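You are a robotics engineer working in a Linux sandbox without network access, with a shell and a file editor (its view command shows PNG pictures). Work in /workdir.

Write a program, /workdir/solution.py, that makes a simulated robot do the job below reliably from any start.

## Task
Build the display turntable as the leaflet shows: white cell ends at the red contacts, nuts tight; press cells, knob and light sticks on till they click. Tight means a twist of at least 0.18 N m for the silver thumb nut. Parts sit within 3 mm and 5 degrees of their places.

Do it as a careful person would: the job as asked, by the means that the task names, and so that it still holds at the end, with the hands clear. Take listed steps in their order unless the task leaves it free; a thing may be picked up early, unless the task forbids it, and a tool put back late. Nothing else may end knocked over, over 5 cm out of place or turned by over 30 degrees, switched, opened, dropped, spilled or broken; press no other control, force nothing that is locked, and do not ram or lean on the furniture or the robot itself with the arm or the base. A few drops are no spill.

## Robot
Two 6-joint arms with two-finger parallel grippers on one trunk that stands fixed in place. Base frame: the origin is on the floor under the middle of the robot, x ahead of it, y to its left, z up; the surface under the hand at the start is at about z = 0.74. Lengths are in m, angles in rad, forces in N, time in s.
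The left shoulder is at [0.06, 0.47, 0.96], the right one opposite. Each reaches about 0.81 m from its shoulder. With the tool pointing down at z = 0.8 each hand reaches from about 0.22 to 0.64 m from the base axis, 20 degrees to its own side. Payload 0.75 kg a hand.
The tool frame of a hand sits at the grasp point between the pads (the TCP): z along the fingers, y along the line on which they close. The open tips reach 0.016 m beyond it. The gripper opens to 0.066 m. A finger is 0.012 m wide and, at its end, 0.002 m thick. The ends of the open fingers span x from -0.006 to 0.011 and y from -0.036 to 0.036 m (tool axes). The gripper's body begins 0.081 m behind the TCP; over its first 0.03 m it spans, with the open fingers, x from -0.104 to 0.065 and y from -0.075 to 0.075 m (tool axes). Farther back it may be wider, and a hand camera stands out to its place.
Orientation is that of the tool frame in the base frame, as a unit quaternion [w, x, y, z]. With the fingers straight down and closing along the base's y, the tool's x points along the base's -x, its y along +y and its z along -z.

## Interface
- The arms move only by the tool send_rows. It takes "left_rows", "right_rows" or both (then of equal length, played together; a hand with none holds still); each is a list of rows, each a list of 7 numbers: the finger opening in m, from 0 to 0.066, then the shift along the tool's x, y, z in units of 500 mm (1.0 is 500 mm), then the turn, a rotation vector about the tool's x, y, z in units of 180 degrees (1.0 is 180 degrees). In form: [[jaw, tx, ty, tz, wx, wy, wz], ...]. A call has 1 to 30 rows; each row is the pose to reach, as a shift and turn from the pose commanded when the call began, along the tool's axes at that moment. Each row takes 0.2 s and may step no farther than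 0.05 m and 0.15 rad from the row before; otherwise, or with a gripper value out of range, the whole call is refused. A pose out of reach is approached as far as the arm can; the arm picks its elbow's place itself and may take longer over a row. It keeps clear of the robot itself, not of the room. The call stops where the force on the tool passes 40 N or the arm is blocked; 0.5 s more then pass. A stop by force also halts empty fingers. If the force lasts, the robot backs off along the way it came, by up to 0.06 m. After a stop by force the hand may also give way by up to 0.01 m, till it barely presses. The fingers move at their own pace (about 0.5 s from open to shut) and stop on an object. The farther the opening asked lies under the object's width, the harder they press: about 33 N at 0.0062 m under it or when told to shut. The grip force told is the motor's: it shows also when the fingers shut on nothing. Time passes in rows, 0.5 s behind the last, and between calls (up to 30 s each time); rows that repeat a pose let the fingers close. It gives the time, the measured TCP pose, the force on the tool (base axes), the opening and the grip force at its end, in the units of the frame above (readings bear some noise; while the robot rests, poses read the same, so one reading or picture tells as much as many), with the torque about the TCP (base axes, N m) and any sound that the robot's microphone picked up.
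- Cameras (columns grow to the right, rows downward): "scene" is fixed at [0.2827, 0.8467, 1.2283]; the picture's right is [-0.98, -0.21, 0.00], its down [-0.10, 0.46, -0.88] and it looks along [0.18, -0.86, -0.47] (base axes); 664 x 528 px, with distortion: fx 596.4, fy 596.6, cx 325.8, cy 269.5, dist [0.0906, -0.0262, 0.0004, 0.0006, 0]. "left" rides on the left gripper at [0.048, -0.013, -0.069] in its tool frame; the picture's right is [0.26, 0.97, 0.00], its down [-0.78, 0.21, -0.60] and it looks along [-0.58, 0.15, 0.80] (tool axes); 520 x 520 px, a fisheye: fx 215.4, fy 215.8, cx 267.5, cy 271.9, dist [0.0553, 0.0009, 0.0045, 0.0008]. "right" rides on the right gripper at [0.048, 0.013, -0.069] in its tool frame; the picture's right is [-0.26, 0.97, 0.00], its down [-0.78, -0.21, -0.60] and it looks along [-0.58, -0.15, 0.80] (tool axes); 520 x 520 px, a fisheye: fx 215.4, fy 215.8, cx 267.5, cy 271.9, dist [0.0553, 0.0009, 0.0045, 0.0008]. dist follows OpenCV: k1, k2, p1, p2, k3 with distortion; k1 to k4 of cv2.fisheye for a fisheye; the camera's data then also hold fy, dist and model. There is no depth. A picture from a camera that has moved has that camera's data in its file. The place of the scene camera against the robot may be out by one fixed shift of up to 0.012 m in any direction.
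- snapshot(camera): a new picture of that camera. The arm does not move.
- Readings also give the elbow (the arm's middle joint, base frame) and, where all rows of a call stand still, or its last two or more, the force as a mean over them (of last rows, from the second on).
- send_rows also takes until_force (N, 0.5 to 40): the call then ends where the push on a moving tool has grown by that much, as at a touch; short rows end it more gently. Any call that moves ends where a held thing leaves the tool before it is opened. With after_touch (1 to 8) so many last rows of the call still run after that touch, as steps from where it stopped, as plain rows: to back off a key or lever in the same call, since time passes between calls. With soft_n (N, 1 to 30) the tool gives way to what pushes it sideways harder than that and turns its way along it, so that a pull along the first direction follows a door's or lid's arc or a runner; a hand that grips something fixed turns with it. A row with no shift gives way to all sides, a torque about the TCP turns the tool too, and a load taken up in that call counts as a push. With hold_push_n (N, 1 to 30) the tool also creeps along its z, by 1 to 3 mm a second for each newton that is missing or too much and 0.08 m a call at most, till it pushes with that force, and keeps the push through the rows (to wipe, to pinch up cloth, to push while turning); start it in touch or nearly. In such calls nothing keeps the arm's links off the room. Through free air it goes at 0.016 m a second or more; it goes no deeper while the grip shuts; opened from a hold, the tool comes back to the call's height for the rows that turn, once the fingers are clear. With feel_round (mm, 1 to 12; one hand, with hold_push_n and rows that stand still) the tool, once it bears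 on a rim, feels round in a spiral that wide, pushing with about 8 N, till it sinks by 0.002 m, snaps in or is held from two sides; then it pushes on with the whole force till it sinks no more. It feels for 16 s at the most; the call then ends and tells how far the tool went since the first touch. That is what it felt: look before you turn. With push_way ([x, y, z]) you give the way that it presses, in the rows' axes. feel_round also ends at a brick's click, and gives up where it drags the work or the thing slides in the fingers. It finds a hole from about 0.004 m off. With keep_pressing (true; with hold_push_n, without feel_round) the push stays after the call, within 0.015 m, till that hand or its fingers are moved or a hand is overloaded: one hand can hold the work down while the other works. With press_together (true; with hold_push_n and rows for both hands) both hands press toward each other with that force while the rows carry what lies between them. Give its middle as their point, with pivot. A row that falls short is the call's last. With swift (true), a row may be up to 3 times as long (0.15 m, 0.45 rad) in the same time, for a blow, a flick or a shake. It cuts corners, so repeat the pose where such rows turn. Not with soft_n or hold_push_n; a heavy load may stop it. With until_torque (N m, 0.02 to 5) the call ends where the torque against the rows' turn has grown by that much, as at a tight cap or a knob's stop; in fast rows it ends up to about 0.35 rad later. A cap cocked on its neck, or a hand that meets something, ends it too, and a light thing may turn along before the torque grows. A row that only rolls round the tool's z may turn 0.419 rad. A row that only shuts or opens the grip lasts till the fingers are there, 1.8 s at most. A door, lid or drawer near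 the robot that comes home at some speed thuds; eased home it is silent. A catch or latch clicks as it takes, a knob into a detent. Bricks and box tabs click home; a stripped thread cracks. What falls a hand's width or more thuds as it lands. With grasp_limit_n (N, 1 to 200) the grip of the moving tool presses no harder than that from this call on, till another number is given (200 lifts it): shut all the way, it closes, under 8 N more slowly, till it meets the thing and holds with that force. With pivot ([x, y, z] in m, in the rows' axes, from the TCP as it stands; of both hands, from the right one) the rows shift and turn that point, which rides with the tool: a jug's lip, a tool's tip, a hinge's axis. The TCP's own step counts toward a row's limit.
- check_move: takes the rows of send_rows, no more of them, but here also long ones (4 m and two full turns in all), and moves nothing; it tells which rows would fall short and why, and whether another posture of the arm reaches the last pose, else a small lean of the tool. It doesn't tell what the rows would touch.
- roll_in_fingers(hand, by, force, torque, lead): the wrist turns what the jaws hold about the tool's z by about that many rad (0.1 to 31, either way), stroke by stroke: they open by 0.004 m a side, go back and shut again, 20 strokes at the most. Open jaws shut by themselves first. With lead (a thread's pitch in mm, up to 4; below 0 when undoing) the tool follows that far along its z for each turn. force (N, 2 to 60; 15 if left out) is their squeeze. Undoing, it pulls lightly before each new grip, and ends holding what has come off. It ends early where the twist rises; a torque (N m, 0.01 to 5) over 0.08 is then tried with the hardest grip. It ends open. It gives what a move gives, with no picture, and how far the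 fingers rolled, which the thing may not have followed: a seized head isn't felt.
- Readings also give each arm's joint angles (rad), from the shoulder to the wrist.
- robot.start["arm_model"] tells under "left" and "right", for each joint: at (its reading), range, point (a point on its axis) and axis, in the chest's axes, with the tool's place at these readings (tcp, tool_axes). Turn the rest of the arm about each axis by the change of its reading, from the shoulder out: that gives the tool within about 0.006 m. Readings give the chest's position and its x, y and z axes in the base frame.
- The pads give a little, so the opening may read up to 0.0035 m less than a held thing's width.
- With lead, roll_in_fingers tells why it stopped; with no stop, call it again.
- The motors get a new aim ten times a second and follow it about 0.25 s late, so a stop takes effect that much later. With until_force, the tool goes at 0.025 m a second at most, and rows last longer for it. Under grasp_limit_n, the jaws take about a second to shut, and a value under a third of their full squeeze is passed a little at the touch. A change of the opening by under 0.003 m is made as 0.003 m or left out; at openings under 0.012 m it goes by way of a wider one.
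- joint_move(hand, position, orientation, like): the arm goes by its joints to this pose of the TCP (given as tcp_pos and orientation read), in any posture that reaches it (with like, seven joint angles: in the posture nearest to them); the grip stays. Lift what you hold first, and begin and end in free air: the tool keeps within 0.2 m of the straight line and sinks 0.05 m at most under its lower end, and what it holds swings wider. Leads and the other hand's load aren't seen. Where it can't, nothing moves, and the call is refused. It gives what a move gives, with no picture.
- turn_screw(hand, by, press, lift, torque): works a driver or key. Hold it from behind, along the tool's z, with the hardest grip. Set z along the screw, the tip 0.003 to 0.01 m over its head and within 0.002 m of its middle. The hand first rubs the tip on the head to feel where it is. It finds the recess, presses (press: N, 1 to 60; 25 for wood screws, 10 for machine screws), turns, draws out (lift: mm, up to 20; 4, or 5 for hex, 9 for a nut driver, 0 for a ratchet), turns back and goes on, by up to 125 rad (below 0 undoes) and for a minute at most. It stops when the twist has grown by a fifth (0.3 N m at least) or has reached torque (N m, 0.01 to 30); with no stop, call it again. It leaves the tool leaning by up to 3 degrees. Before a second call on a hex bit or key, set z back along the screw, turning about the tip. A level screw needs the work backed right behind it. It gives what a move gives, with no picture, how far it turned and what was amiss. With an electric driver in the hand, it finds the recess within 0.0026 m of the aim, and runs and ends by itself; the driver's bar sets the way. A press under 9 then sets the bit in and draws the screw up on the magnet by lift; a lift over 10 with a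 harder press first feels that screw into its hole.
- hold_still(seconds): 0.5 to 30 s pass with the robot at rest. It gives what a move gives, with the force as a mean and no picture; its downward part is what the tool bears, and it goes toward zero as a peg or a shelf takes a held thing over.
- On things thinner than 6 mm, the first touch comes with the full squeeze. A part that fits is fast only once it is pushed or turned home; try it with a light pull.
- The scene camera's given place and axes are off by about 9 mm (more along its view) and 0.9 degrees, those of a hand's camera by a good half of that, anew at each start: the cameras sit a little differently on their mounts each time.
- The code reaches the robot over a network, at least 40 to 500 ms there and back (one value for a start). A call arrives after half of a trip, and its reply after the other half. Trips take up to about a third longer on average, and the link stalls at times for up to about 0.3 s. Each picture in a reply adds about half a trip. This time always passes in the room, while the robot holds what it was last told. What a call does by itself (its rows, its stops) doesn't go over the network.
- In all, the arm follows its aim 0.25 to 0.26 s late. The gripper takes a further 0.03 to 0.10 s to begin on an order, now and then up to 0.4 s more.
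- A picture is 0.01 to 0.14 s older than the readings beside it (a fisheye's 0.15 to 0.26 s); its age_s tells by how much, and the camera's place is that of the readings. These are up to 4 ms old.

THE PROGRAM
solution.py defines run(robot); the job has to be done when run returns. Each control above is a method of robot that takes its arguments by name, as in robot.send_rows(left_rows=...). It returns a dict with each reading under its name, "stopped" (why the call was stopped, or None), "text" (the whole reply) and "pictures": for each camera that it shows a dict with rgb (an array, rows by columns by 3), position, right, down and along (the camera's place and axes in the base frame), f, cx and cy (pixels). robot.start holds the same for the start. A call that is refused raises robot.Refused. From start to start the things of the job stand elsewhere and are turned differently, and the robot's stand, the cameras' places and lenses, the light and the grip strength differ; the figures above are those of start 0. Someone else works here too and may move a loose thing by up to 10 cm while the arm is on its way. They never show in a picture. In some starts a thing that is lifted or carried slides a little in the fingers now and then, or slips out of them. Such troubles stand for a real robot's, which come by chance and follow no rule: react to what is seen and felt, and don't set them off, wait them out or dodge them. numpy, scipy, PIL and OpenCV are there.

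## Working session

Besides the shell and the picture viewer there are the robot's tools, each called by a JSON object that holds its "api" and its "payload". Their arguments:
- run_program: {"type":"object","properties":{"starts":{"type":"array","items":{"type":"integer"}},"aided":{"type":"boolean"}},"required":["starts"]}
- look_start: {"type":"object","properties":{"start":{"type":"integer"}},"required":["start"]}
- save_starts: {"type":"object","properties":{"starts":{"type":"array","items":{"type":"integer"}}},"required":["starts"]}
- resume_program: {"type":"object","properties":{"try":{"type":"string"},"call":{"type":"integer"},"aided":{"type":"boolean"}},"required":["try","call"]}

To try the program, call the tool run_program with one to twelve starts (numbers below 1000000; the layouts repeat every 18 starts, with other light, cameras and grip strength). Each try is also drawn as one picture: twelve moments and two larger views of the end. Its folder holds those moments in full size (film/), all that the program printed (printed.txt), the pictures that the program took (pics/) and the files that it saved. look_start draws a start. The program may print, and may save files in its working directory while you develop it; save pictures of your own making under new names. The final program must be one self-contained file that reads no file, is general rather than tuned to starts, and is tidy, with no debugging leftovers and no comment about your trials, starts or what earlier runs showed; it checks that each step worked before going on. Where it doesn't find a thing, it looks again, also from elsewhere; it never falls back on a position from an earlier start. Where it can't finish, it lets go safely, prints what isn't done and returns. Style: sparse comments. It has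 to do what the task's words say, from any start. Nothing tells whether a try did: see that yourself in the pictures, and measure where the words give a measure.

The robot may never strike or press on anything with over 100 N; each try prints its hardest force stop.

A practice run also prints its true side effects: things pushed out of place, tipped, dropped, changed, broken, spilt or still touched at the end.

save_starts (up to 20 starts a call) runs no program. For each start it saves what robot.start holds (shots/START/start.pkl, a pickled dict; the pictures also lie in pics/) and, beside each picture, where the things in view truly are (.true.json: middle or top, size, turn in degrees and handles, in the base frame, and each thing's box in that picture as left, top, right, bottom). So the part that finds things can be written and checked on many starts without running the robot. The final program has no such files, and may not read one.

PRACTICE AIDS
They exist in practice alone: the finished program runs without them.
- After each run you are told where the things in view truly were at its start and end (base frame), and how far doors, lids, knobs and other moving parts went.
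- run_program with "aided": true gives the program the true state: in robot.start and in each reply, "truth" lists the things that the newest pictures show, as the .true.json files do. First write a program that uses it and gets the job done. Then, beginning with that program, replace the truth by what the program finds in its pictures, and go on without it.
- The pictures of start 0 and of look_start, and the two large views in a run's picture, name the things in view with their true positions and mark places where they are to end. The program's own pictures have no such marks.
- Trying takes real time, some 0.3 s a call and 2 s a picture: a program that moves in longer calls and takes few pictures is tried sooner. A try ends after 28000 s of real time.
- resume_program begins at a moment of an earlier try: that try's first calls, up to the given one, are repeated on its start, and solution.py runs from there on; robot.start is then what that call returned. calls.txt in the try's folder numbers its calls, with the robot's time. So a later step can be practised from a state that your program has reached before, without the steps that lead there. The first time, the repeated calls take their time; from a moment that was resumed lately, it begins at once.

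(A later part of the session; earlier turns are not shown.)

```bash
cd /workdir && ls -la . src dev && wc -l src/*.py dev/*.py
```

```text
.:
total 104
drwxr-xr-x  8 agent agent  4096 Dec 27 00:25 .
drwxr-xr-x 22 root  root   4096 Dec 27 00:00 ..
drwxr-xr-x  2 agent agent  4096 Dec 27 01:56 dev
drwxr-xr-x  2 agent agent  4096 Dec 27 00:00 pics
drwxr-xr-x 31 agent agent  4096 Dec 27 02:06 runs
drwxr-xr-x 38 agent agent  4096 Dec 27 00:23 shots
-rw-r--r--  1 agent agent 63053 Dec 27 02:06 solution.py
drwxr-xr-x  2 agent agent  4096 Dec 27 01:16 src
drwxr-xr-x  3 agent agent  4096 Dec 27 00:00 start0

dev:
total 14044
drwxr-xr-x 2 agent agent    4096 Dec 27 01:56 .
drwxr-xr-x 8 agent agent    4096 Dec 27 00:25 ..
-rw-r--r-- 1 agent agent    1727 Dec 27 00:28 arm0.py
-rw-r--r-- 1 agent agent    2031 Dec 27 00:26 ba.py
-rw-r--r-- 1 agent agent    1109 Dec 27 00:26 ba_base.py
-rw-r--r-- 1 agent agent    1200 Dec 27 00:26 ba_deck.py
-rw-r--r-- 1 agent agent    2862 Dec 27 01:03 ba_parts.py
-rw-r--r-- 1 agent agent    1117 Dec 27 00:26 base_g.pkl
-rw-r--r-- 1 agent agent    1092 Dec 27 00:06 cam.py
-rw-r--r-- 1 agent agent     755 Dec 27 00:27 deck_g.pkl
-rw-r--r-- 1 agent agent     812 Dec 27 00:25 env.py
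-rw-r--r-- 1 agent agent    3641 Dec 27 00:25 finger_fit.py
-rw-r--r-- 1 agent agent    6311 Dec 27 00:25 fingers.pkl
-rw-r--r-- 1 agent agent    8541 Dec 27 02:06 hooks.py
-rw-r--r-- 1 agent agent    1730 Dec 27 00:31 ident.py
-rw-r--r-- 1 agent agent     711 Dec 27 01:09 j_old.py
-rw-r--r-- 1 agent agent     936 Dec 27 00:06 kin.py
-rw-r--r-- 1 agent agent    2637 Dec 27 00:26 kit0.py
-rw-r--r-- 1 agent agent 1678905 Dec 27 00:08 leaf1.png
-rw-r--r-- 1 agent agent 1662733 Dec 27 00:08 leaf2.png
-rw-r--r-- 1 agent agent    2178 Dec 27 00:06 lib0.py
-rw-r--r-- 1 agent agent    1337 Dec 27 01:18 lv.py
-rw-r--r-- 1 agent agent  121971 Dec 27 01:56 m1.png
-rw-r--r-- 1 agent agent 1977922 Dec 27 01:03 m2.png
-rwxr-xr-x 1 agent agent     201 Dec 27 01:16 mk.sh
-rw-r--r-- 1 agent agent     689 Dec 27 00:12 mont.py
-rw-r--r-- 1 agent agent   19505 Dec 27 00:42 obs009.pkl
-rw-r--r-- 1 agent agent    1334 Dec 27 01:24 ortho.py
-rw-r--r-- 1 agent agent    2068 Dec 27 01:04 parts0.py
-rw-r--r-- 1 agent agent    1233 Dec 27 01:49 plot.py
-rw-r--r-- 1 agent agent     387 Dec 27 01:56 pm.py
-rw-r--r-- 1 agent agent 2908287 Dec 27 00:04 scenes0.png
-rw-r--r-- 1 agent agent 2874502 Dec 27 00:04 scenes1.png
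-rw-r--r-- 1 agent agent 2965922 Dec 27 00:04 scenes2.png
-rw-r--r-- 1 agent agent     977 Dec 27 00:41 t1.py
-rw-r--r-- 1 agent agent    1122 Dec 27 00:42 t2.py
-rw-r--r-- 1 agent agent    1241 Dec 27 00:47 t3.py
-rw-r--r-- 1 agent agent     841 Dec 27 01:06 t4.py
-rw-r--r-- 1 agent agent     480 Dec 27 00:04 truths.py
-rw-r--r-- 1 agent agent    2710 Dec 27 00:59 x1.py
-rw-r--r-- 1 agent agent     757 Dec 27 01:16 x2.py
-rw-r--r-- 1 agent agent     148 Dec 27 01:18 x3.py
-rw-r--r-- 1 agent agent     805 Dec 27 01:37 x4.py
-rw-r--r-- 1 agent agent     665 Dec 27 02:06 x5.py

src:
total 84
drwxr-xr-x 2 agent agent  4096 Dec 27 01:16 .
drwxr-xr-x 8 agent agent  4096 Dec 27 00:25 ..
-rw-r--r-- 1 agent agent  1649 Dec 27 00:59 a_geom.py
-rw-r--r-- 1 agent agent  7837 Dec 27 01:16 b_models.py
-rw-r--r-- 1 agent agent  9034 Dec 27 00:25 c_vision.py
-rw-r--r-- 1 agent agent  2236 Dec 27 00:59 d_hand.py
-rw-r--r-- 1 agent agent  1729 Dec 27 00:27 e_kin.py
-rw-r--r-- 1 agent agent  8623 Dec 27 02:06 f_arm.py
-rw-r--r-- 1 agent agent  2679 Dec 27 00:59 g_hand.py
-rw-r--r-- 1 agent agent  4832 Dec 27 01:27 h_parts.py
-rw-r--r-- 1 agent agent  1528 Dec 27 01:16 i_rig.py
-rw-r--r-- 1 agent agent 13700 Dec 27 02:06 j_job.py
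    80 src/a_geom.py
   145 src/b_models.py
   186 src/c_vision.py
    44 src/d_hand.py
    40 src/e_kin.py
   192 src/f_arm.py
    67 src/g_hand.py
   100 src/h_parts.py
    40 src/i_rig.py
   256 src/j_job.py
    26 dev/arm0.py
    30 dev/ba.py
    19 dev/ba_base.py
    22 dev/ba_deck.py
    33 dev/ba_parts.py
    19 dev/cam.py
    16 dev/env.py
    61 dev/finger_fit.py
   213 dev/hooks.py
    24 dev/ident.py
    18 dev/j_old.py
    23 dev/kin.py
    28 dev/kit0.py
    40 dev/lib0.py
    24 dev/lv.py
    13 dev/mont.py
    21 dev/ortho.py
    15 dev/parts0.py
    16 dev/plot.py
     6 dev/pm.py
    20 dev/t1.py
    23 dev/t2.py
    19 dev/t3.py
    15 dev/t4.py
    10 dev/truths.py
    41 dev/x1.py
    16 dev/x2.py
     5 dev/x3.py
    15 dev/x4.py
    10 dev/x5.py
  1991 total
```

```bash
cd /workdir && cat src/a_geom.py src/b_models.py
```

```text
import cv2
import numpy as np
from scipy.optimize import least_squares
from scipy.spatial import ConvexHull
from scipy.spatial.transform import Rotation

MM = 1e-3
DEG = np.pi / 180
UP = np.array([0.0, 0.0, 1.0])


class Trouble(Exception):
    """A step that cannot be finished."""


# ---------------------------------------------------------------- geometry

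def rot(v):
    return Rotation.from_rotvec(np.array(v, float)).as_matrix()


def rotvec(R):
    return Rotation.from_matrix(R).as_rotvec()


def rot_y(a):
    return rot([0, a, 0])


def rot_z(a):
    return rot([0, 0, a])


def pose(p=(0, 0, 0), R=None):
    T = np.eye(4)
    T[:3, 3] = p
    if R is not None:
        T[:3, :3] = R
    return T


def inv(T):
    return pose(-T[:3, :3].T @ T[:3, 3], T[:3, :3].T)


def apply(T, P):
    return np.asarray(P) @ T[:3, :3].T + T[:3, 3]


def norm(v):
    return np.linalg.norm(v, axis=-1)


def unit(v):
    return v / (norm(v)[..., None] + 1e-12)


def wrap(a, period=2 * np.pi):
    return (a + period / 2) % period - period / 2


def yaw_of(T):
    return np.arctan2(T[1, 0], T[0, 0])


def lean_of(T):
    return np.arccos(np.clip(T[2, 2], -1, 1))


def freedom(T, shift, turn):
    """Twists (6 x 6) of one standard deviation along and about the axes of frame T."""
    R, p = T[:3, :3], T[:3, 3]
    turns = R * (np.ones(3) * turn)
    return np.block([[R * (np.ones(3) * shift), np.cross(p, turns.T).T], [np.zeros((3, 3)), turns]])


def twisted(twist, T):
    """Frame T moved by a small twist, turning about its own origin."""
    p = T[:3, 3]
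    return pose(p + twist[:3] + np.cross(twist[3:], p), rot(twist[3:]) @ T[:3, :3])


# ---------------------------------------------------------------- the kit (mm)

FLOOR = np.array([0.3, 0.28, 0.26])


def box(x0, x1, y0, y1, z0, z1, colour):
    return [min(x0, x1), min(y0, y1), z0, max(x0, x1), max(y0, y1), z1, 0, *colour]


def rod(x, y, r, z0, z1, colour):
    return [x - r, y - r, z0, x + r, y + r, z1, 1, *colour]


class Body:
    """Boxes and upright cylinders."""

    def __init__(self, *pieces, shade=0.55, step=3.0):
        a = np.array(pieces, float)
        self.lo, self.hi, self.round, self.colour = a[:, :3] * MM, a[:, 3:6] * MM, a[:, 6] > 0, a[:, 7:]
        self.shade, self.step, self.marks = shade, step * MM, None

    def cast(self, origin, rays):
        """Distance and colour of what each ray hits."""
        rays = np.where(np.abs(rays) < 1e-9, 1e-9, rays).astype(np.float32)
        lo, hi = (self.lo - origin).astype(np.float32), (self.hi - origin).astype(np.float32)
        near, far = [], []
        for k in range(3):
            a, b = lo[:, k] / rays[:, [k]], hi[:, k] / rays[:, [k]]
            near.append(np.minimum(a, b))
            far.append(np.maximum(a, b))
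        enter, leave = np.maximum(near[0], near[1]), np.minimum(far[0], far[1])
        middle, radius = (lo + hi)[self.round, :2] / 2, (hi - lo)[self.round, 0] / 2
        flat = (rays[:, :2] ** 2).sum(1, keepdims=True)
        t = rays[:, :2] @ middle.T / flat
        half = t * t - ((middle ** 2).sum(1) - radius ** 2) / flat
        half = np.where(half > 0, np.sqrt(np.abs(half)), -1)
        enter[:, self.round], leave[:, self.round] = t - half, t + half
        first = np.maximum(enter, near[2])
        first[(first > np.minimum(leave, far[2])) | (first < 0)] = 9
        hit = np.arange(len(rays)), first.argmin(1)
        return first[hit], self.colour[hit[1]] * np.where(near[2][hit] > enter[hit], 1, self.shade)[:, None]

    def distance(self, points):
        """Roughly how far the nearest of the points is from the body."""
        offset, half = points[:, None] - (self.lo + self.hi) / 2, (self.hi - self.lo) / 2
        gap = np.abs(offset) - half
        flat = np.where(self.round, norm(offset[..., :2]) - half[:, 0], gap[..., :2].max(-1))
        return np.maximum(flat, gap[..., 2]).min()

    def corners(self):
        lo, hi = self.lo.min(0), self.hi.max(0)
        return np.array([(x, y, z) for x in (lo[0], hi[0]) for y in (lo[1], hi[1]) for z in (lo[2], hi[2])])

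    def ticks(self, length):
        n = int(np.clip(length / self.step, 1, 12 + length / self.step / 2))
        return (np.arange(n) + 0.5) / n

    def fixed_marks(self):
        marks = []
        for i, size in enumerate(self.hi - self.lo):
            levels = (0, 1) if size[2] > 0.5 * MM else (1,)
            if self.round[i]:
                for a in self.ticks(max(np.pi * size[0], 14 * self.step)) * 2 * np.pi:
                    c, s = np.cos(a), np.sin(a)
                    marks += [[i, 0.5 + c / 2, 0.5 + s / 2, z, -s, c, 0] for z in levels]
                continue
            for t in self.ticks(size[0]):
                marks += [[i, t, y, z, 1, 0, 0] for y in (0, 1) for z in levels]
            for t in self.ticks(size[1]):
                marks += [[i, x, t, z, 0, 1, 0] for x in (0, 1) for z in levels]
            for t in self.ticks(size[2]) if size[2] > 4 * MM else ():
                marks += [[i, x, y, t, 0, 0, 1] for x in (0, 1) for y in (0, 1)]
        return marks

    def outline(self, eye):
        """Points and tangents of all edges, and of the cylinders' silhouettes as seen from eye."""
        if self.marks is None:
            self.marks = np.array(self.fixed_marks())
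        size, marks = self.hi - self.lo, [self.marks]
        for i in np.flatnonzero(self.round & (size[:, 2] > 2 * MM)):
            to_eye = (eye - self.lo[i] - size[i] / 2)[:2]
            spread = np.arccos(min(size[i, 0] / 2 / norm(to_eye), 1))
            for a in np.arctan2(to_eye[1], to_eye[0]) + np.array([-spread, spread]):
                marks.append([[i, 0.5 + np.cos(a) / 2, 0.5 + np.sin(a) / 2, t, 0, 0, 1] for t in self.ticks(size[i, 2])])
        marks = np.vstack(marks)
        i = marks[:, 0].astype(int)
        return self.lo[i] + size[i] * marks[:, 1:4], marks[:, 4:], marks


WOOD, PLY, PLATE, STEEL = (0.8, 0.72, 0.56), (0.8, 0.62, 0.38), (0.4, 0.43, 0.47), (0.48, 0.48, 0.48)
BLACK, WHITE, RED, HOLE = (0.1, 0.1, 0.1), (0.9, 0.9, 0.86), (0.65, 0.12, 0.1), (0.12, 0.09, 0.06)
YELLOW, TEAL, BLUE, GREEN = (0.8, 0.65, 0.12), (0.1, 0.45, 0.42), (0.15, 0.3, 0.7), (0.2, 0.55, 0.25)
ORANGE, CREAM, SILVER = (0.9, 0.45, 0.14), (0.8, 0.77, 0.62), (0.65, 0.64, 0.6)
GREY, SLATE = (0.42, 0.43, 0.45), (0.25, 0.35, 0.48)

SIDES = (-1, 1)
POSTS = [(90 * i, 68 * j) for i in SIDES for j in SIDES]
PINS = {'orange': (0, 0), 'blue': (22.5, 39), 'green': (58.4, 42.8)}
CRADLE, BEDS = (67.25, -4.3), [(-68, 22), (-68, -22)]
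POCKETS, PEGS, SHAFT, SLOT = [(44, 0), (0, 44), (-44, 0), (0, -44)], [(-88, 0), (88, 0)], (40, -70), (0, 74.5)


def frame(x, y, a, b, wall, z0, z1):
    return [piece for k in SIDES for piece in (box(x + k * a, x + k * (a + wall), y - b - wall, y + b + wall, z0, z1, BLACK),
                                               box(x - a, x + a, y + k * b, y + k * (b + wall), z0, z1, BLACK))]


def cradle(x, y):
    ends = [box(x - 17.6, x + 17.6, y + 30 * j, y + 32.6 * j, 5, 12.5, BLACK) for j in SIDES]
    return ends + [box(x + 15 * i, x + 17.6 * i, y + 12.4 * j, y + 30 * j, 5, 12.5, BLACK) for i in SIDES for j in SIDES]


def cell_holder(x, y):
    contacts = [box(x + 26.1 * i, x + 29.6 * i, y - 7.5, y + 7.5, 5, 26.8, RED if i > 0 else BLACK) for i in SIDES]
    clips = [box(x + 16.3 * i, x + 21.8 * i, y + 13.45 * j, y + 16 * j, 5, 22, BLACK) for i in SIDES for j in SIDES]
    return [box(x - 22, x + 22, y - 7, y + 7, 5, 9.2, BLACK), *contacts, *clips]


def idler(radius, colour):
    return Body(rod(0, 0, radius, 0, 7, colour), rod(0, 0, 7.9, 7, 19.8, colour), rod(0, 0, 3.25, 19.8, 19.85, BLACK), step=2)


TABLE = Body(box(-2000, 2000, -2000, 2000, -20, 0, WOOD))
BASE = Body(box(-105, 105, -85, 85, 0, 5, PLATE), box(-35, 35, -79, -65, 5, 5.2, WHITE),
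            *[rod(*at, *size, STEEL) for at in POSTS for size in ((6.9, 5, 45), (2.85, 45, 59))],
            *[rod(*at, *size, STEEL) for at in PINS.values() for size in ((5.9, 5, 23), (2.85, 23, 39))],
            *cradle(*CRADLE), *cell_holder(*BEDS[0]), *cell_holder(*BEDS[1]))
DECK = Body(box(-105, 105, -85, 85, 0, 5, PLY), rod(0, 0, 14.9, 5, 15.7, BLACK), *frame(*SLOT, 56.2, 2.7, 2.85, 5, 14.5),
            *[rod(*at, 3.6, 5, 5.05, HOLE) for at in POSTS],
            *[piece for x, y in POCKETS for piece in frame(x, y, *((8.7, 7.45) if x else (7.45, 8.7)), 2.85, 5, 9.5)],
            *[rod(*at, *size) for at in PEGS for size in ((8.8, 5, 8.1, BLACK), (3.55, 8.1, 15.3, STEEL))],
            rod(*SHAFT, 7, 5, 7.8, STEEL), rod(*SHAFT, 2.6, 7.8, 17.6, STEEL))
MOTOR = Body(box(-29, 29, -13.9, 13.9, 0, 15, YELLOW), box(-24.4, 2.3, -10.3, 10.3, 15, 15.1, WHITE),
             rod(20.5, 0, 7.9, 15, 24.8, WHITE), step=2)
CELL = Body(rod(0, 0, 12.5, -24.7, 10.5, TEAL), rod(0, 0, 13.1, 10.5, 24.2, WHITE), shade=0.9, step=2)
ORANGE_GEAR = Body(rod(0, 0, 30.1, 0, 7, ORANGE), rod(0, 0, 7.9, 7, 45, ORANGE), step=2)
BLUE_GEAR, GREEN_GEAR = idler(15.4, BLUE), idler(21.4, GREEN)
NUT = Body(rod(0, 0, 12.2, 15.8, 16, SILVER), rod(0, 0, 3, 16, 16.05, BLACK), step=2)
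WHEEL = Body(rod(0, 0, 6.85, -7.6, 7.6, RED), shade=1, step=1.5)
KNOB = Body(rod(0, 0, 9.95, 0, 15.8, BLACK), step=2)
PLATTER = Body(rod(0, 0, 62.8, 0, 6, WHITE), rod(0, 0, 21.7, 6, 23.7, WHITE), rod(0, 0, 19.6, 23.7, 24, BLACK))
STICK = Body(rod(0, 0, 8, 0, 20.6, BLACK), rod(0, 0, 8, 20.6, 59.8, CREAM), rod(0, 0, 8.2, 59.8, 62.7, BLACK), shade=0.8, step=2)
BACKDROP = Body(box(-54.9, 54.9, -1.95, 1.95, 0, 99.7, GREEN))
```

```bash
cd /workdir && cat src/c_vision.py src/d_hand.py
```

```text
# ---------------------------------------------------------------- vision

CHROMA = np.array([[0.33, 0.34, 0.33], [0.9, -0.9, 0.0], [0.4, 0.4, -0.8]], np.float32)


class Lens:
    def __init__(self, picture):
        self.f = np.array([picture['f'], picture['fy']])
        self.c = np.array([picture['cx'], picture['cy']])
        self.k = np.array(picture['dist'], float)
        self.angles = np.linspace(0, 1.6, 400)
        self.radii = self.radius(self.angles)

    def radius(self, t):
        k, s = self.k, t * t
        return t * (1 + s * (k[0] + s * (k[1] + s * (k[2] + s * k[3]))))

    def project(self, X):
        r = norm(X[..., :2]) + 1e-12
        return X[..., :2] * (self.radius(np.arctan2(r, X[..., 2])) / r)[..., None] * self.f + self.c

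    def rays(self, uv):
        xy = (np.asarray(uv, float) - self.c) / self.f
        t = np.interp(norm(xy), self.radii, self.angles)
        return np.concatenate([unit(xy) * np.sin(t)[..., None], np.cos(t)[..., None]], -1)

    def flow(self, X, twists):
        """Pixel motion (n x 2 x k) of the points X under each twist."""
        step = twists[:3].T + np.cross(twists[3:].T, X[:, None])
        return (self.project(X[:, None] + 1e-3 * step) - self.project(X)[:, None]).transpose(0, 2, 1) * 1e3


def sample(image, uv):
    grid = uv.reshape(len(uv), -1, 2).astype(np.float32)
    out = cv2.remap(image, grid[..., 0], grid[..., 1], cv2.INTER_LINEAR, borderMode=cv2.BORDER_REPLICATE)
    return out.reshape(uv.shape[:-1] + image.shape[2:])


class Edges:
    """Points on a body's outline with their picture normals and the colour step expected across them."""

    def __init__(self, points, normals, steps):
        self.points, self.normals, self.steps = points, normals, steps

    def __len__(self):
        return len(self.points)

    def only(self, keep):
        return Edges(self.points[keep], self.normals[keep], self.steps[keep])


class View:
    """One picture of a hand camera. Poses handed to it are in the camera's frame."""

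    def __init__(self, picture, blockers=()):
        self.rgb = picture['rgb'].astype(np.float32)
        self.lens = Lens(picture)
        self.blockers = blockers
        self.image = cv2.GaussianBlur(self.rgb, (0, 0), 0.6) @ CHROMA.T
        self.level = cv2.GaussianBlur(self.image[..., 0], (0, 0), 3) + 8
        self.slopes = {}

    def clear(self, rays):
        """Which rays lie inside the image circle and pass the fingers."""
        uv = self.lens.project(rays)
        ok = (rays[..., 2] > 0.43) & (uv > 4).all(-1) & (uv < np.array(self.rgb.shape[1::-1]) - 5).all(-1)
        for planes in self.blockers:
            slope = rays @ planes[:, :3].T
            t = -planes[:, 3] / np.where(np.abs(slope) < 1e-9, 1e-9, slope)
            enter, leave = np.where(slope < 0, t, 0).max(-1), np.where(slope >= 0, t, 9).min(-1)
            ok &= enter >= leave
        return ok

    def colours(self, rays, scene):
        depth, colour = np.full(len(rays), 9.0), np.tile(FLOOR, (len(rays), 1))
        for body, T in scene:
            d, c = body.cast(inv(T)[:3, 3], rays @ T[:3, :3])
            colour[d < depth] = c[d < depth]
            depth = np.minimum(d, depth)
        return depth, colour

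    def edges(self, body, T, others=()):
        P, tangent = body.outline(inv(T)[:3, 3])[:2]
        X = apply(T, P)
        uv = self.lens.project(X)
        along = self.lens.project(apply(T, P + 1e-4 * tangent)) - uv
        normals = unit(along[:, ::-1] * [1, -1])
        index = np.flatnonzero(self.clear(unit(X)) & (norm(along) * norm(X) > 0.005))
        scene = [(body, T), *others]
        depth, _ = self.colours(unit(X[index]), scene)
        index = index[depth > norm(X[index]) - 0.4 * MM]
        rays = self.lens.rays(uv[index, None] + normals[index, None] * np.array([-2.0, -0.5, 0.5, 2.0])[:, None])
        colour = self.colours(rays.reshape(-1, 3), scene)[1].reshape(-1, 4, 3) @ CHROMA.T
        steps = (colour[:, 2] - colour[:, 1]) / (colour[:, 1:3, 0].mean(1, keepdims=True) + 0.05)
        muddle = norm(colour[:, 0] - colour[:, 1]) + norm(colour[:, 3] - colour[:, 2])
        good = (norm(steps) > 0.15) & (muddle < 0.5 * norm(colour[:, 2] - colour[:, 1]))
        found = Edges(P[index], normals[index], steps).only(good)
        found.index = index[good]
        return found

    def search(self, edges, T, twists):
        """Coarse search: the multiple of the twists that lays most edge points on picture edges."""
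        rng = np.random.default_rng(len(edges))
        edges = edges.only(rng.permutation(len(edges))[:260])
        X = apply(T, edges.points)
        uv, flow = self.lens.project(X), self.lens.flow(X, twists)
        axes = np.linalg.svd(flow.reshape(-1, flow.shape[2]), full_matrices=False)[2][:6].T
        flow = flow @ axes
        reach = np.sqrt((flow ** 2).sum(1).mean(0))
        mean, spread = np.zeros(len(reach)), np.eye(len(reach)) * 1.3
        for blur in (4, 4, 2.5, 2.5, 1.5, 1.5):
            if blur > 0.8 * reach.max():
                continue
            z = mean + rng.standard_normal((700, len(reach))) @ spread.T
            at = uv[:, None] + (flow @ z.T).transpose(0, 2, 1)
            slope = sum(np.einsum('nhc,nc->nh', sample(g, at), unit(edges.steps)) * edges.normals[:, [i]]
                        for i, g in enumerate(self.gradient(blur)))
            match = np.clip(slope / (0.3 * np.minimum(norm(edges.steps), 1))[:, None], -0.2, 1).mean(0)
            best = z[np.argsort(0.002 * (z ** 2).sum(1) - match)[:30]]
            mean = best[:8].mean(0)
            floor = np.diag(np.minimum(0.4 * blur / (reach + 1e-9), 1) ** 2)
            spread = np.linalg.cholesky(np.cov(best.T).reshape(floor.shape) * 0.7 + floor)
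        return axes @ mean

    def gradient(self, blur):
        if blur not in self.slopes:
            soft = cv2.GaussianBlur(self.image, (0, 0), blur)
            level = cv2.GaussianBlur(self.level, (0, 0), blur)[..., None]
            self.slopes[blur] = [np.gradient(soft, axis=a) * (2.5 * np.hypot(blur, 1)) / level for a in (1, 0)]
        return self.slopes[blur]

    def offsets(self, edges, uv, reach):
        """Distance along each normal to the best picture edge, and how clear that edge is (0 to 1)."""
        s = np.arange(-reach - 1.5, reach + 1.6, 0.5)
        line = uv[:, None] + edges.normals[:, None] * s[:, None]
        side = (edges.normals[:, ::-1] * [1, -1])[:, None]
        profile = sum(sample(self.image, line + k * side) for k in (-1, 0, 1)) / 3
        profile = np.einsum('nsc,nc->ns', profile, unit(edges.steps)) / sample(self.level, uv)[:, None]
        slope, s = profile[:, 4:] - profile[:, :-4], s[2:-2]
        slope = slope / (0.35 * np.minimum(norm(edges.steps), 1))[:, None]
        low, mid, high = slope[:, :-2], slope[:, 1:-1], slope[:, 2:]
        peak = np.where((mid >= low) & (mid > high), np.clip(mid, 0, 1.5), 0)
        pick = np.arange(len(uv)), (peak * np.exp(-0.5 * (s[1:-1] / reach) ** 2)).argmax(1)
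        fine = 0.25 * (low - high)[pick] / np.minimum((low - 2 * mid + high)[pick], -1e-6)
        return s[1:-1][pick[1]] + np.clip(fine, -0.5, 0.5), np.clip(peak[pick] * 1.5 - 0.4, 0, 1)

    def fit(self, outline, T, twists):
        """Moves T within the twists until outline(T) lies on the picture's edges."""
        start, z, miss = T, np.zeros(twists.shape[1]), Fit(T, 0.0, 0, twists)
        edges = outline(T)
        if len(edges) < 12:
            return miss
        if np.median(norm(norm(self.lens.flow(apply(T, edges.points), twists)))) > 2.5:
            z = self.search(edges, T, twists)
        for k, reach in enumerate((4, 3, 2, 2, 1.5, 1.5)):
            T = twisted(twists @ z, start)
            if k in (0, 3):
                edges = outline(T)
                if len(edges) < 12:
                    return miss
            X = apply(T, edges.points)
            gap, clear = self.offsets(edges, self.lens.project(X), reach)
            J = np.einsum('na,nak->nk', edges.normals, self.lens.flow(X, twists))
            dz = np.zeros_like(z)
            for scale in (0.6, 0.4, 0.3):
                weight = clear / (1 + ((gap - J @ dz) / (scale * reach)) ** 2) ** 2 * min(2.0, 400 / len(edges))
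                H = J.T @ (J * weight[:, None]) + np.eye(len(z))
                dz = np.linalg.solve(H, J.T @ (weight * gap) - z)
            z = z + dz
        score = np.mean(clear * (np.abs(gap - J @ dz) < 0.9))
        return Fit(twisted(twists @ z, start), score, len(edges), twists @ np.linalg.cholesky(np.linalg.inv(H)))

    def fit_body(self, body, T, twists, others=()):
        return self.fit(lambda at: self.edges(body, at, others), T, twists)


class Fit:
    """A fitted pose, the share of its edge points that were seen, their number and its remaining doubt."""

    def __init__(self, T, score, count, doubt):
        self.T, self.score, self.count, self.doubt = T, score, count, doubt

    def doubt_at(self, point):
        return np.linalg.norm(self.doubt[:3].T + np.cross(self.doubt[3:].T, point))


# ---------------------------------------------------------------- the hand in its own camera

# Corners of a finger in mm: along the tool's x, outward from the pad, along the tool's z.
TIP_NEAR, TIP_FAR, ROOT_FAR, KNUCKLE = (8.1, 0.72, 18), (-1.9, 0.29, 17), (-27.7, 7.25, -56.5), (20, 27.4, -42.5)
FINGER_WEDGE = [TIP_NEAR, TIP_FAR, ROOT_FAR, KNUCKLE, (23, 6, -55), (-24, 27.4, -41), (-28, 28, -80), (23, 6, -80)]
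FINGER_HEEL = [(x, 27 + 13 * np.cos(a), -44 + 13 * np.sin(a)) for x in (-24, 22) for a in np.arange(-1, 2.1, 0.5)]
FINGER_HEEL += [(x, y, -85) for x in (-28, 23) for y in (8, 36)]


def nominal_mount(sign):
    axes = [[0.2562 * sign, 0.9666, 0], [-0.7757, 0.2056 * sign, -0.5967], [-0.5768, 0.1528 * sign, 0.8025]]
    return pose([0.048, -0.013 * sign, -0.069], rot(rotvec(np.array(axes).T)))


def finger_points(corners, jaw, side):
    return (np.array(corners) * MM + [0, jaw / 2, 0]) * [1, side, 1]


def finger_blockers(mount, jaw):
    hulls = [ConvexHull(apply(inv(mount), finger_points(part, jaw, side))).equations
             for part in (FINGER_WEDGE, FINGER_HEEL) for side in (-1, 1)]
    return [np.unique(h.round(5), axis=0) - [0, 0, 0, 0.9 * MM] for h in hulls]


def finger_edges(lens, jaw, T):
    points, normals = [], []
    for side in (-1, 1):
        near, far, root, knuckle = finger_points([TIP_NEAR, TIP_FAR, ROOT_FAR, KNUCKLE], jaw, side)
        for a, b, t, out in ((near, far, np.linspace(0.2, 0.8, 10), -1), (far, root, np.linspace(0.05, 0.7, 25), -1),
                             (near, knuckle, np.linspace(0.06, 0.45, 20), 1)):
            P = a + np.outer(t, b - a)
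            along = lens.project(apply(T, P + 1e-3 * (b - a))) - lens.project(apply(T, P))
            points.append(P)
            normals.append(unit(along[:, ::-1] * [1, -1]) * side * out)
    return Edges(np.vstack(points), np.vstack(normals), np.tile([0.9, 0, 0], (110, 1)))


def measure_mount(view, sign, jaw):
    """The camera's true pose in the tool frame, from the outline of the open fingers."""
    doubt = freedom(np.eye(4), np.array([3.5, 3.5, 6]) * MM, 0.35 * DEG)
    found = view.fit(lambda T: finger_edges(view.lens, jaw, T), inv(nominal_mount(sign)), doubt)
    return inv(found.T), found.score
```

```bash
cd /workdir && cat src/e_kin.py src/f_arm.py src/g_hand.py
```

```text
# ---------------------------------------------------------------- arm kinematics

UPPER_ARM = np.array([0.0595, 0.0, 0.3])
FOREARM, HAND = 0.3, 0.2
JOINT_LOW = np.array([-3.0, -1.75, 0.3, -3.0, -1.8, -3.0])
JOINT_HIGH = np.array([3.0, 1.2, 3.05, 3.0, 2.15, 3.0])
TOOL_DOWN = np.diag([-1.0, 1.0, -1.0])


def shoulder(sign):
    return np.array([0.06, 0.47 * sign, 0.96])


def forward(sign, q):
    """Tool pose and Jacobian (shift, then turn) for six joint angles."""
    R, p, axes, points = np.eye(3), shoulder(sign), [], []
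    spin, bend = -sign * UP, np.array([0.0, 1.0, 0.0])
    links = ((spin, 0 * UP), (bend, UPPER_ARM), (bend, FOREARM * UP), (spin, 0 * UP), (bend, HAND * UP), (spin, 0 * UP))
    for angle, (axis, link) in zip(q, links):
        axes.append(R @ axis)
        points.append(p)
        R = R @ rot(axis * angle)
        p = p + R @ link
    return pose(p, R), np.vstack([np.cross(axes, p - np.array(points)).T, np.array(axes).T])


def inverse(sign, T):
    """Joint angles for a tool pose, or None where it is out of reach."""
    w = T[:3, 3] - HAND * T[:3, 2] - shoulder(sign)
    upper = norm(UPPER_ARM)
    cosine = (w @ w - upper ** 2 - FOREARM ** 2) / (2 * upper * FOREARM)
    if abs(cosine) > 1:
        return None
    bend, crank, heading = np.arccos(cosine), np.arctan2(UPPER_ARM[0], UPPER_ARM[2]), np.arctan2(w[1], w[0])
    lift = np.arctan2(norm(w[:2]), w[2]) - np.arctan2(FOREARM * np.sin(bend), upper + FOREARM * cosine)
    M = (rot_z(heading) @ rot_y(lift + bend)).T @ T[:3, :3]
    return np.array([-sign * heading, lift - crank, bend + crank, -sign * np.arctan2(M[1, 2], M[0, 2]),
                     np.arccos(np.clip(M[2, 2], -1, 1)), -sign * np.arctan2(M[2, 1], -M[2, 0])])


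# ---------------------------------------------------------------- arm control

OPEN = 0.066
STIFFNESS = np.array([80.0, 260, 200, 125, 125, 10])
HAIR = np.array([2.5, 3, 3, 0.5, 0.5, 3]) * 1e-3
DRAG = np.array([7, 9, 8]) * 1e-3
WINDUP = np.array([4, 5, 5, 6, 7, 12]) * 1e-3


class Arm:
    """A joint only follows once its aim leads it by its play, so every move is planned in joint space."""

    def __init__(self, robot, side):
        self.robot, self.side, self.sign = robot, side, 1 if side == 'left' else -1
        self.offset, self.jaw, self.heard = np.zeros(6), OPEN, ''
        self.read(robot.start)
        self.aim = self.q

    def read(self, reply):
        def get(name):
            return np.array(reply[f'{self.side}_{name}'])

        q = get('joint angles')[[0, 1, 3, 4, 5, 6]]
        T, J = forward(self.sign, q)
        R = Rotation.from_quat(np.roll(get('orientation'), -1)).as_matrix()
        weight = np.repeat([15, 0.7], 3)
        J, miss = J * weight[:, None], np.r_[get('tcp_pos') - T[:3, 3], rotvec(R @ T[:3, :3].T)] * weight
        self.q = q + np.linalg.solve(J.T @ J + np.eye(6), J.T @ miss)
        self.width, self.force, self.torque = float(get('grip_width')), get('wrist_force'), get('wrist_torque')
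        self.heard += reply.get('text', '')
        return reply

    @property
    def tool(self):
        return forward(self.sign, self.q + self.offset)[0]

    def joints(self, T):
        q = inverse(self.sign, T)
        if q is None or q[2] < JOINT_LOW[2]:
            raise Trouble(f'the {self.side} hand cannot reach {T[:3, 3].round(3)}')
        return q - self.offset

    def aimed(self, p, tilt=0.0, spin=0.0):
        """Tool pose at p, the fingers leaning away from the shoulder by tilt."""
        d = p - shoulder(self.sign)
        return pose(p, rot_z(np.arctan2(d[1], d[0])) @ rot_y(-tilt) @ TOOL_DOWN @ rot_z(spin))

    def jump(self, q):
        """A move to an absolute pose, after which the commanded pose is known."""
        T = forward(self.sign, q)[0]
        orientation = np.roll(Rotation.from_matrix(T[:3, :3]).as_quat(), 1)
        self.read(self.robot.joint_move(hand=self.side, position=T[:3, 3].tolist(), orientation=orientation.tolist(),
                                        like=np.insert(q, 2, 0).tolist()))
        self.aim = q

    def rows(self, aims):
        back = inv(forward(self.sign, self.aim)[0])
        steps = [back @ forward(self.sign, q)[0] for q in aims]
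        return [[float(self.jaw), *(S[:3, 3] / 0.5).tolist(), *(rotvec(S[:3, :3]) / np.pi).tolist()] for S in steps]

    def send(self, aims, **options):
        return play({self: aims}, **options)

    def set_jaw(self, jaw, **options):
        self.jaw = min(jaw, OPEN)
        self.send([self.aim] * 2, **options)

    def ramp(self, a, b, step):
        d = forward(self.sign, (a + b) / 2)[1] @ (b - a)
        n = int(max(norm(d[:3]) / step, norm(d[3:]) / 0.12, np.abs(b - a).max() / 0.12)) + 1
        return list(np.linspace(a, b, n + 1)[1:])

    def friction(self, q):
        """Sag and play of each joint."""
        reach = norm((forward(self.sign, q)[0][:3, 3] - shoulder(self.sign))[:2])
        return np.array([0, -42 * reach, -10, 0, -1, 0]) * 1e-3, np.array([4.2, 25 * reach, 8, 1.2, 2.5, 5]) * 1e-3

    def load(self):
        """Where each aim stands within its joint's play (-1 to 1, a little more against an obstacle)."""
        sag, play = self.friction(self.q)
        return np.clip(self.aim - self.q - sag, -play - WINDUP, play + WINDUP) / play

    def leads(self, goals):
        """For each of the joint angles in goals, the aims at the start and at the end of the way there."""
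        q, load = self.q, self.load()
        for goal in goals:
            load = np.where(goal > q, np.maximum(load, 0.8), np.where(goal < q, np.minimum(load, -0.8), load))
            yield [at + sag + play * load for at in (q, goal) for sag, play in [self.friction(at)]]
            q = goal

    def plan(self, goals, step=0.04):
        aims = [self.aim]
        for start, end in self.leads(goals):
            if np.abs(start - aims[-1]).max() > 6e-3:
                aims += self.ramp(aims[-1], start, 0.04)
            aims += self.ramp(aims[-1], end, step)
        return aims[1:]

    def follow(self, goals, step=0.04):
        return self.send(self.plan(goals, step))

    def path(self, a, b):
        turn, shift = rotvec(b[:3, :3] @ a[:3, :3].T), b[:3, 3] - a[:3, 3]
        shares = np.linspace(0, 1, int(norm(shift) / 0.015) + 2)[1:]
        return [self.joints(pose(a[:3, 3] + t * shift, rot(t * turn) @ a[:3, :3])) for t in shares]

    def line(self, T, step=0.015):
        return self.follow(self.path(self.tool, T), step)

    def nudge(self, T, step=0.004):
        """A short move that leaves alone the joints which would have to turn back by a hair."""
        move = self.joints(T) - self.q
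        idle = (np.abs(move) < HAIR) & (self.load() * np.sign(move) < 0.6)
        J = forward(self.sign, self.q)[1] * np.array([1, 1, 0.2, 0.02, 0.02, 0.05])[:, None]
        free = J[:, ~idle]
        move[~idle] += np.linalg.solve(free.T @ free + 1e-4 * np.eye(free.shape[1]), free.T @ J[:, idle] @ move[idle])
        return self.follow([self.q + np.where(idle, 0, move)], step)

    def miss(self, T):
        return self.tool[:3, 3] - T[:3, 3]

    def settle(self, T, tolerance, tries=4):
        for _ in range(tries):
            miss = self.miss(T)
            if norm(miss[:2]) < tolerance and abs(miss[2]) < 2.5 * tolerance:
                break
            self.nudge(T)

    def bearing(self, force):
        """The aim that presses straight down with this force."""
        sag, play = self.friction(self.q)
        J = forward(self.sign, self.q)[1]
        return self.q + sag + play * np.array([0, 1, 1, 0, 0, 0]) - force * J[2] / STIFFNESS

    def bear(self, force):
        return self.send(self.ramp(self.aim, self.bearing(force), 0.008) + [self.bearing(force)])

    def rub(self, offsets, force=3.0):
        """Slides the tool through these offsets (x, y, turn) by waist and wrist alone, bearing lightly."""
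        J, start = forward(self.sign, self.q)[1][[0, 1, 5]][:, [0, 4, 5]], self.bearing(force)
        aims, last = [self.aim], np.zeros(3)
        for move in np.linalg.solve(J, np.transpose(offsets)).T:
            aim = start.copy()
            aim[[0, 4, 5]] += move + np.clip(3 * (move - last), -DRAG, DRAG)
            aims += self.ramp(aims[-1], aim, 0.0035)
            last = move
        return self.send(aims[1:])

    def relax(self):
        self.send(self.ramp(self.aim, self.q + self.friction(self.q)[0], 0.04))

    def raised(self, T, height):
        """T lifted to this height, and drawn toward the shoulder as far as it takes to reach it."""
        T = pose([*T[:2, 3], max(T[2, 3], height)], T[:3, :3])
        inward = unit((shoulder(self.sign) - T[:3, 3]) * [1, 1, 0])
        while norm(T[:3, 3] - HAND * T[:3, 2] - shoulder(self.sign)) > 0.598:
            T[:3, 3] += 0.002 * inward
        return T

    def route(self, T, height):
        """Joint angles on the way up to this height, across and down to T."""
        start = self.tool
        here, there = self.raised(start, height), self.raised(T, height)
        a, b = self.joints(here), self.joints(there)
        count = int(max(norm(there[:3, 3] - here[:3, 3]) / 0.1, np.abs(b - a).max() / 0.5)) + 2
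        across = [pose(here[:3, 3] + t * (there - here)[:3, 3], forward(self.sign, a + t * (b - a) + self.offset)[0][:3, :3])
                  for t in np.linspace(0, 1, count)[1:-1]]
        return ([a] * int(here[2, 3] > start[2, 3] + 0.004) + [self.joints(self.raised(at, 0)) for at in across] + [b]
                + [self.joints(T)] * int(there[2, 3] > T[2, 3] + 0.002))


def play(plans, **options):
    """Sends each arm through its aims, all at once; false if the robot stopped."""
    count = max(len(aims) for aims in plans.values())
    for first in range(0, count, 30):
        chunk = {arm: [aims[min(i, len(aims) - 1)] for i in range(first, min(first + 30, count))] for arm, aims in plans.items()}
        reply = next(iter(plans)).robot.send_rows(**{f'{arm.side}_rows': arm.rows(aims) for arm, aims in chunk.items()}, **options)
        for arm, aims in chunk.items():
            arm.read(reply)
            arm.aim = arm.q if reply['stopped'] else aims[-1]
        if reply['stopped']:
            return False
    return True


def set_jaws(openings, wait=True):
    for arm, jaw in openings.items():
        arm.jaw = jaw
    if wait:
        play({arm: [arm.aim] * 2 for arm in openings})


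# ---------------------------------------------------------------- an arm with its camera

TABLE_Z = 0.74
TABLE_TOP = pose([0, 0, TABLE_Z])
TIP = np.array([3, 0, 17]) * MM


def stated_pose(picture):
    return pose(picture['position'], rot(rotvec(np.array([picture[k] for k in ('right', 'down', 'along')]).T)))


class Hand(Arm):
    def __init__(self, robot, side):
        super().__init__(robot, side)
        picture = robot.start['pictures'][side]
        self.stated_mount = inv(self.tool) @ stated_pose(picture)
        self.mount = self.first_mount = measure_mount(View(picture), self.sign, self.width)[0]

    def look(self):
        picture = self.robot.snapshot(camera=self.side)['pictures'][self.side]
        view = View(picture, finger_blockers(self.mount, self.width))
        view.hand, view.q = self, inverse(self.sign, stated_pose(picture) @ inv(self.stated_mount))
        return view

    def camera(self, q):
        return forward(self.sign, q + self.offset)[0] @ self.mount


def locate(view, body, T, shift, turn, others=()):
    """Fits a body near pose T; shift and turn are the doubts along and about the vertical-based axes."""
    camera = view.hand.camera(view.q)
    back = inv(camera)
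    scene = [(other, back @ at) for other, at in ((TABLE, TABLE_TOP), *others)]
    doubt = freedom(back @ pose(T[:3, 3]), np.array(shift) * MM, np.array(turn) * DEG)
    found = view.fit_body(body, back @ T, doubt, scene)
    found.seen, found.T = found.T, camera @ found.T
    return found


def on_table(x, y, yaw):
    return pose([x, y, TABLE_Z], rot_z(yaw))


def calibrate(hands, groups):
    """Joint offsets and camera mounts from views of the base; each group holds (view, fit) pairs of one position."""
    doubt = np.tile(np.r_[25, 7, 7, 45, 30, 35, 0.3, 0.3, 0.7, 5, 5, 5] * 1e-3, 2)

    def adopt(x):
        for hand, v in zip(hands, (x[:24] * doubt).reshape(2, 12)):
            hand.offset = v[:6]
            hand.mount = pose(TIP + v[6:9], rot(v[9:])) @ pose(-TIP) @ hand.first_mount

    def misses(x):
        adopt(x)
        out = [x[:24]]
        for group, place in zip(groups, x[24:].reshape(-1, 3)):
            for view, fit in group:
                D = inv(on_table(*place)) @ view.hand.camera(view.q) @ fit.seen
                out += [D[:3, 3] / (0.4 * MM), rotvec(D[:3, :3]) / (0.2 * DEG)]
        return np.concatenate(out)

    places = [[*group[-1][1].T[:2, 3], yaw_of(group[-1][1].T)] for group in groups]
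    best = least_squares(misses, np.r_[np.zeros(24), np.ravel(places)], loss='soft_l1', f_scale=3, x_scale='jac', xtol=1e-4)
    adopt(best.x)
    return on_table(*best.x[-3:]), np.sqrt(np.mean(best.fun[24:] ** 2))
```

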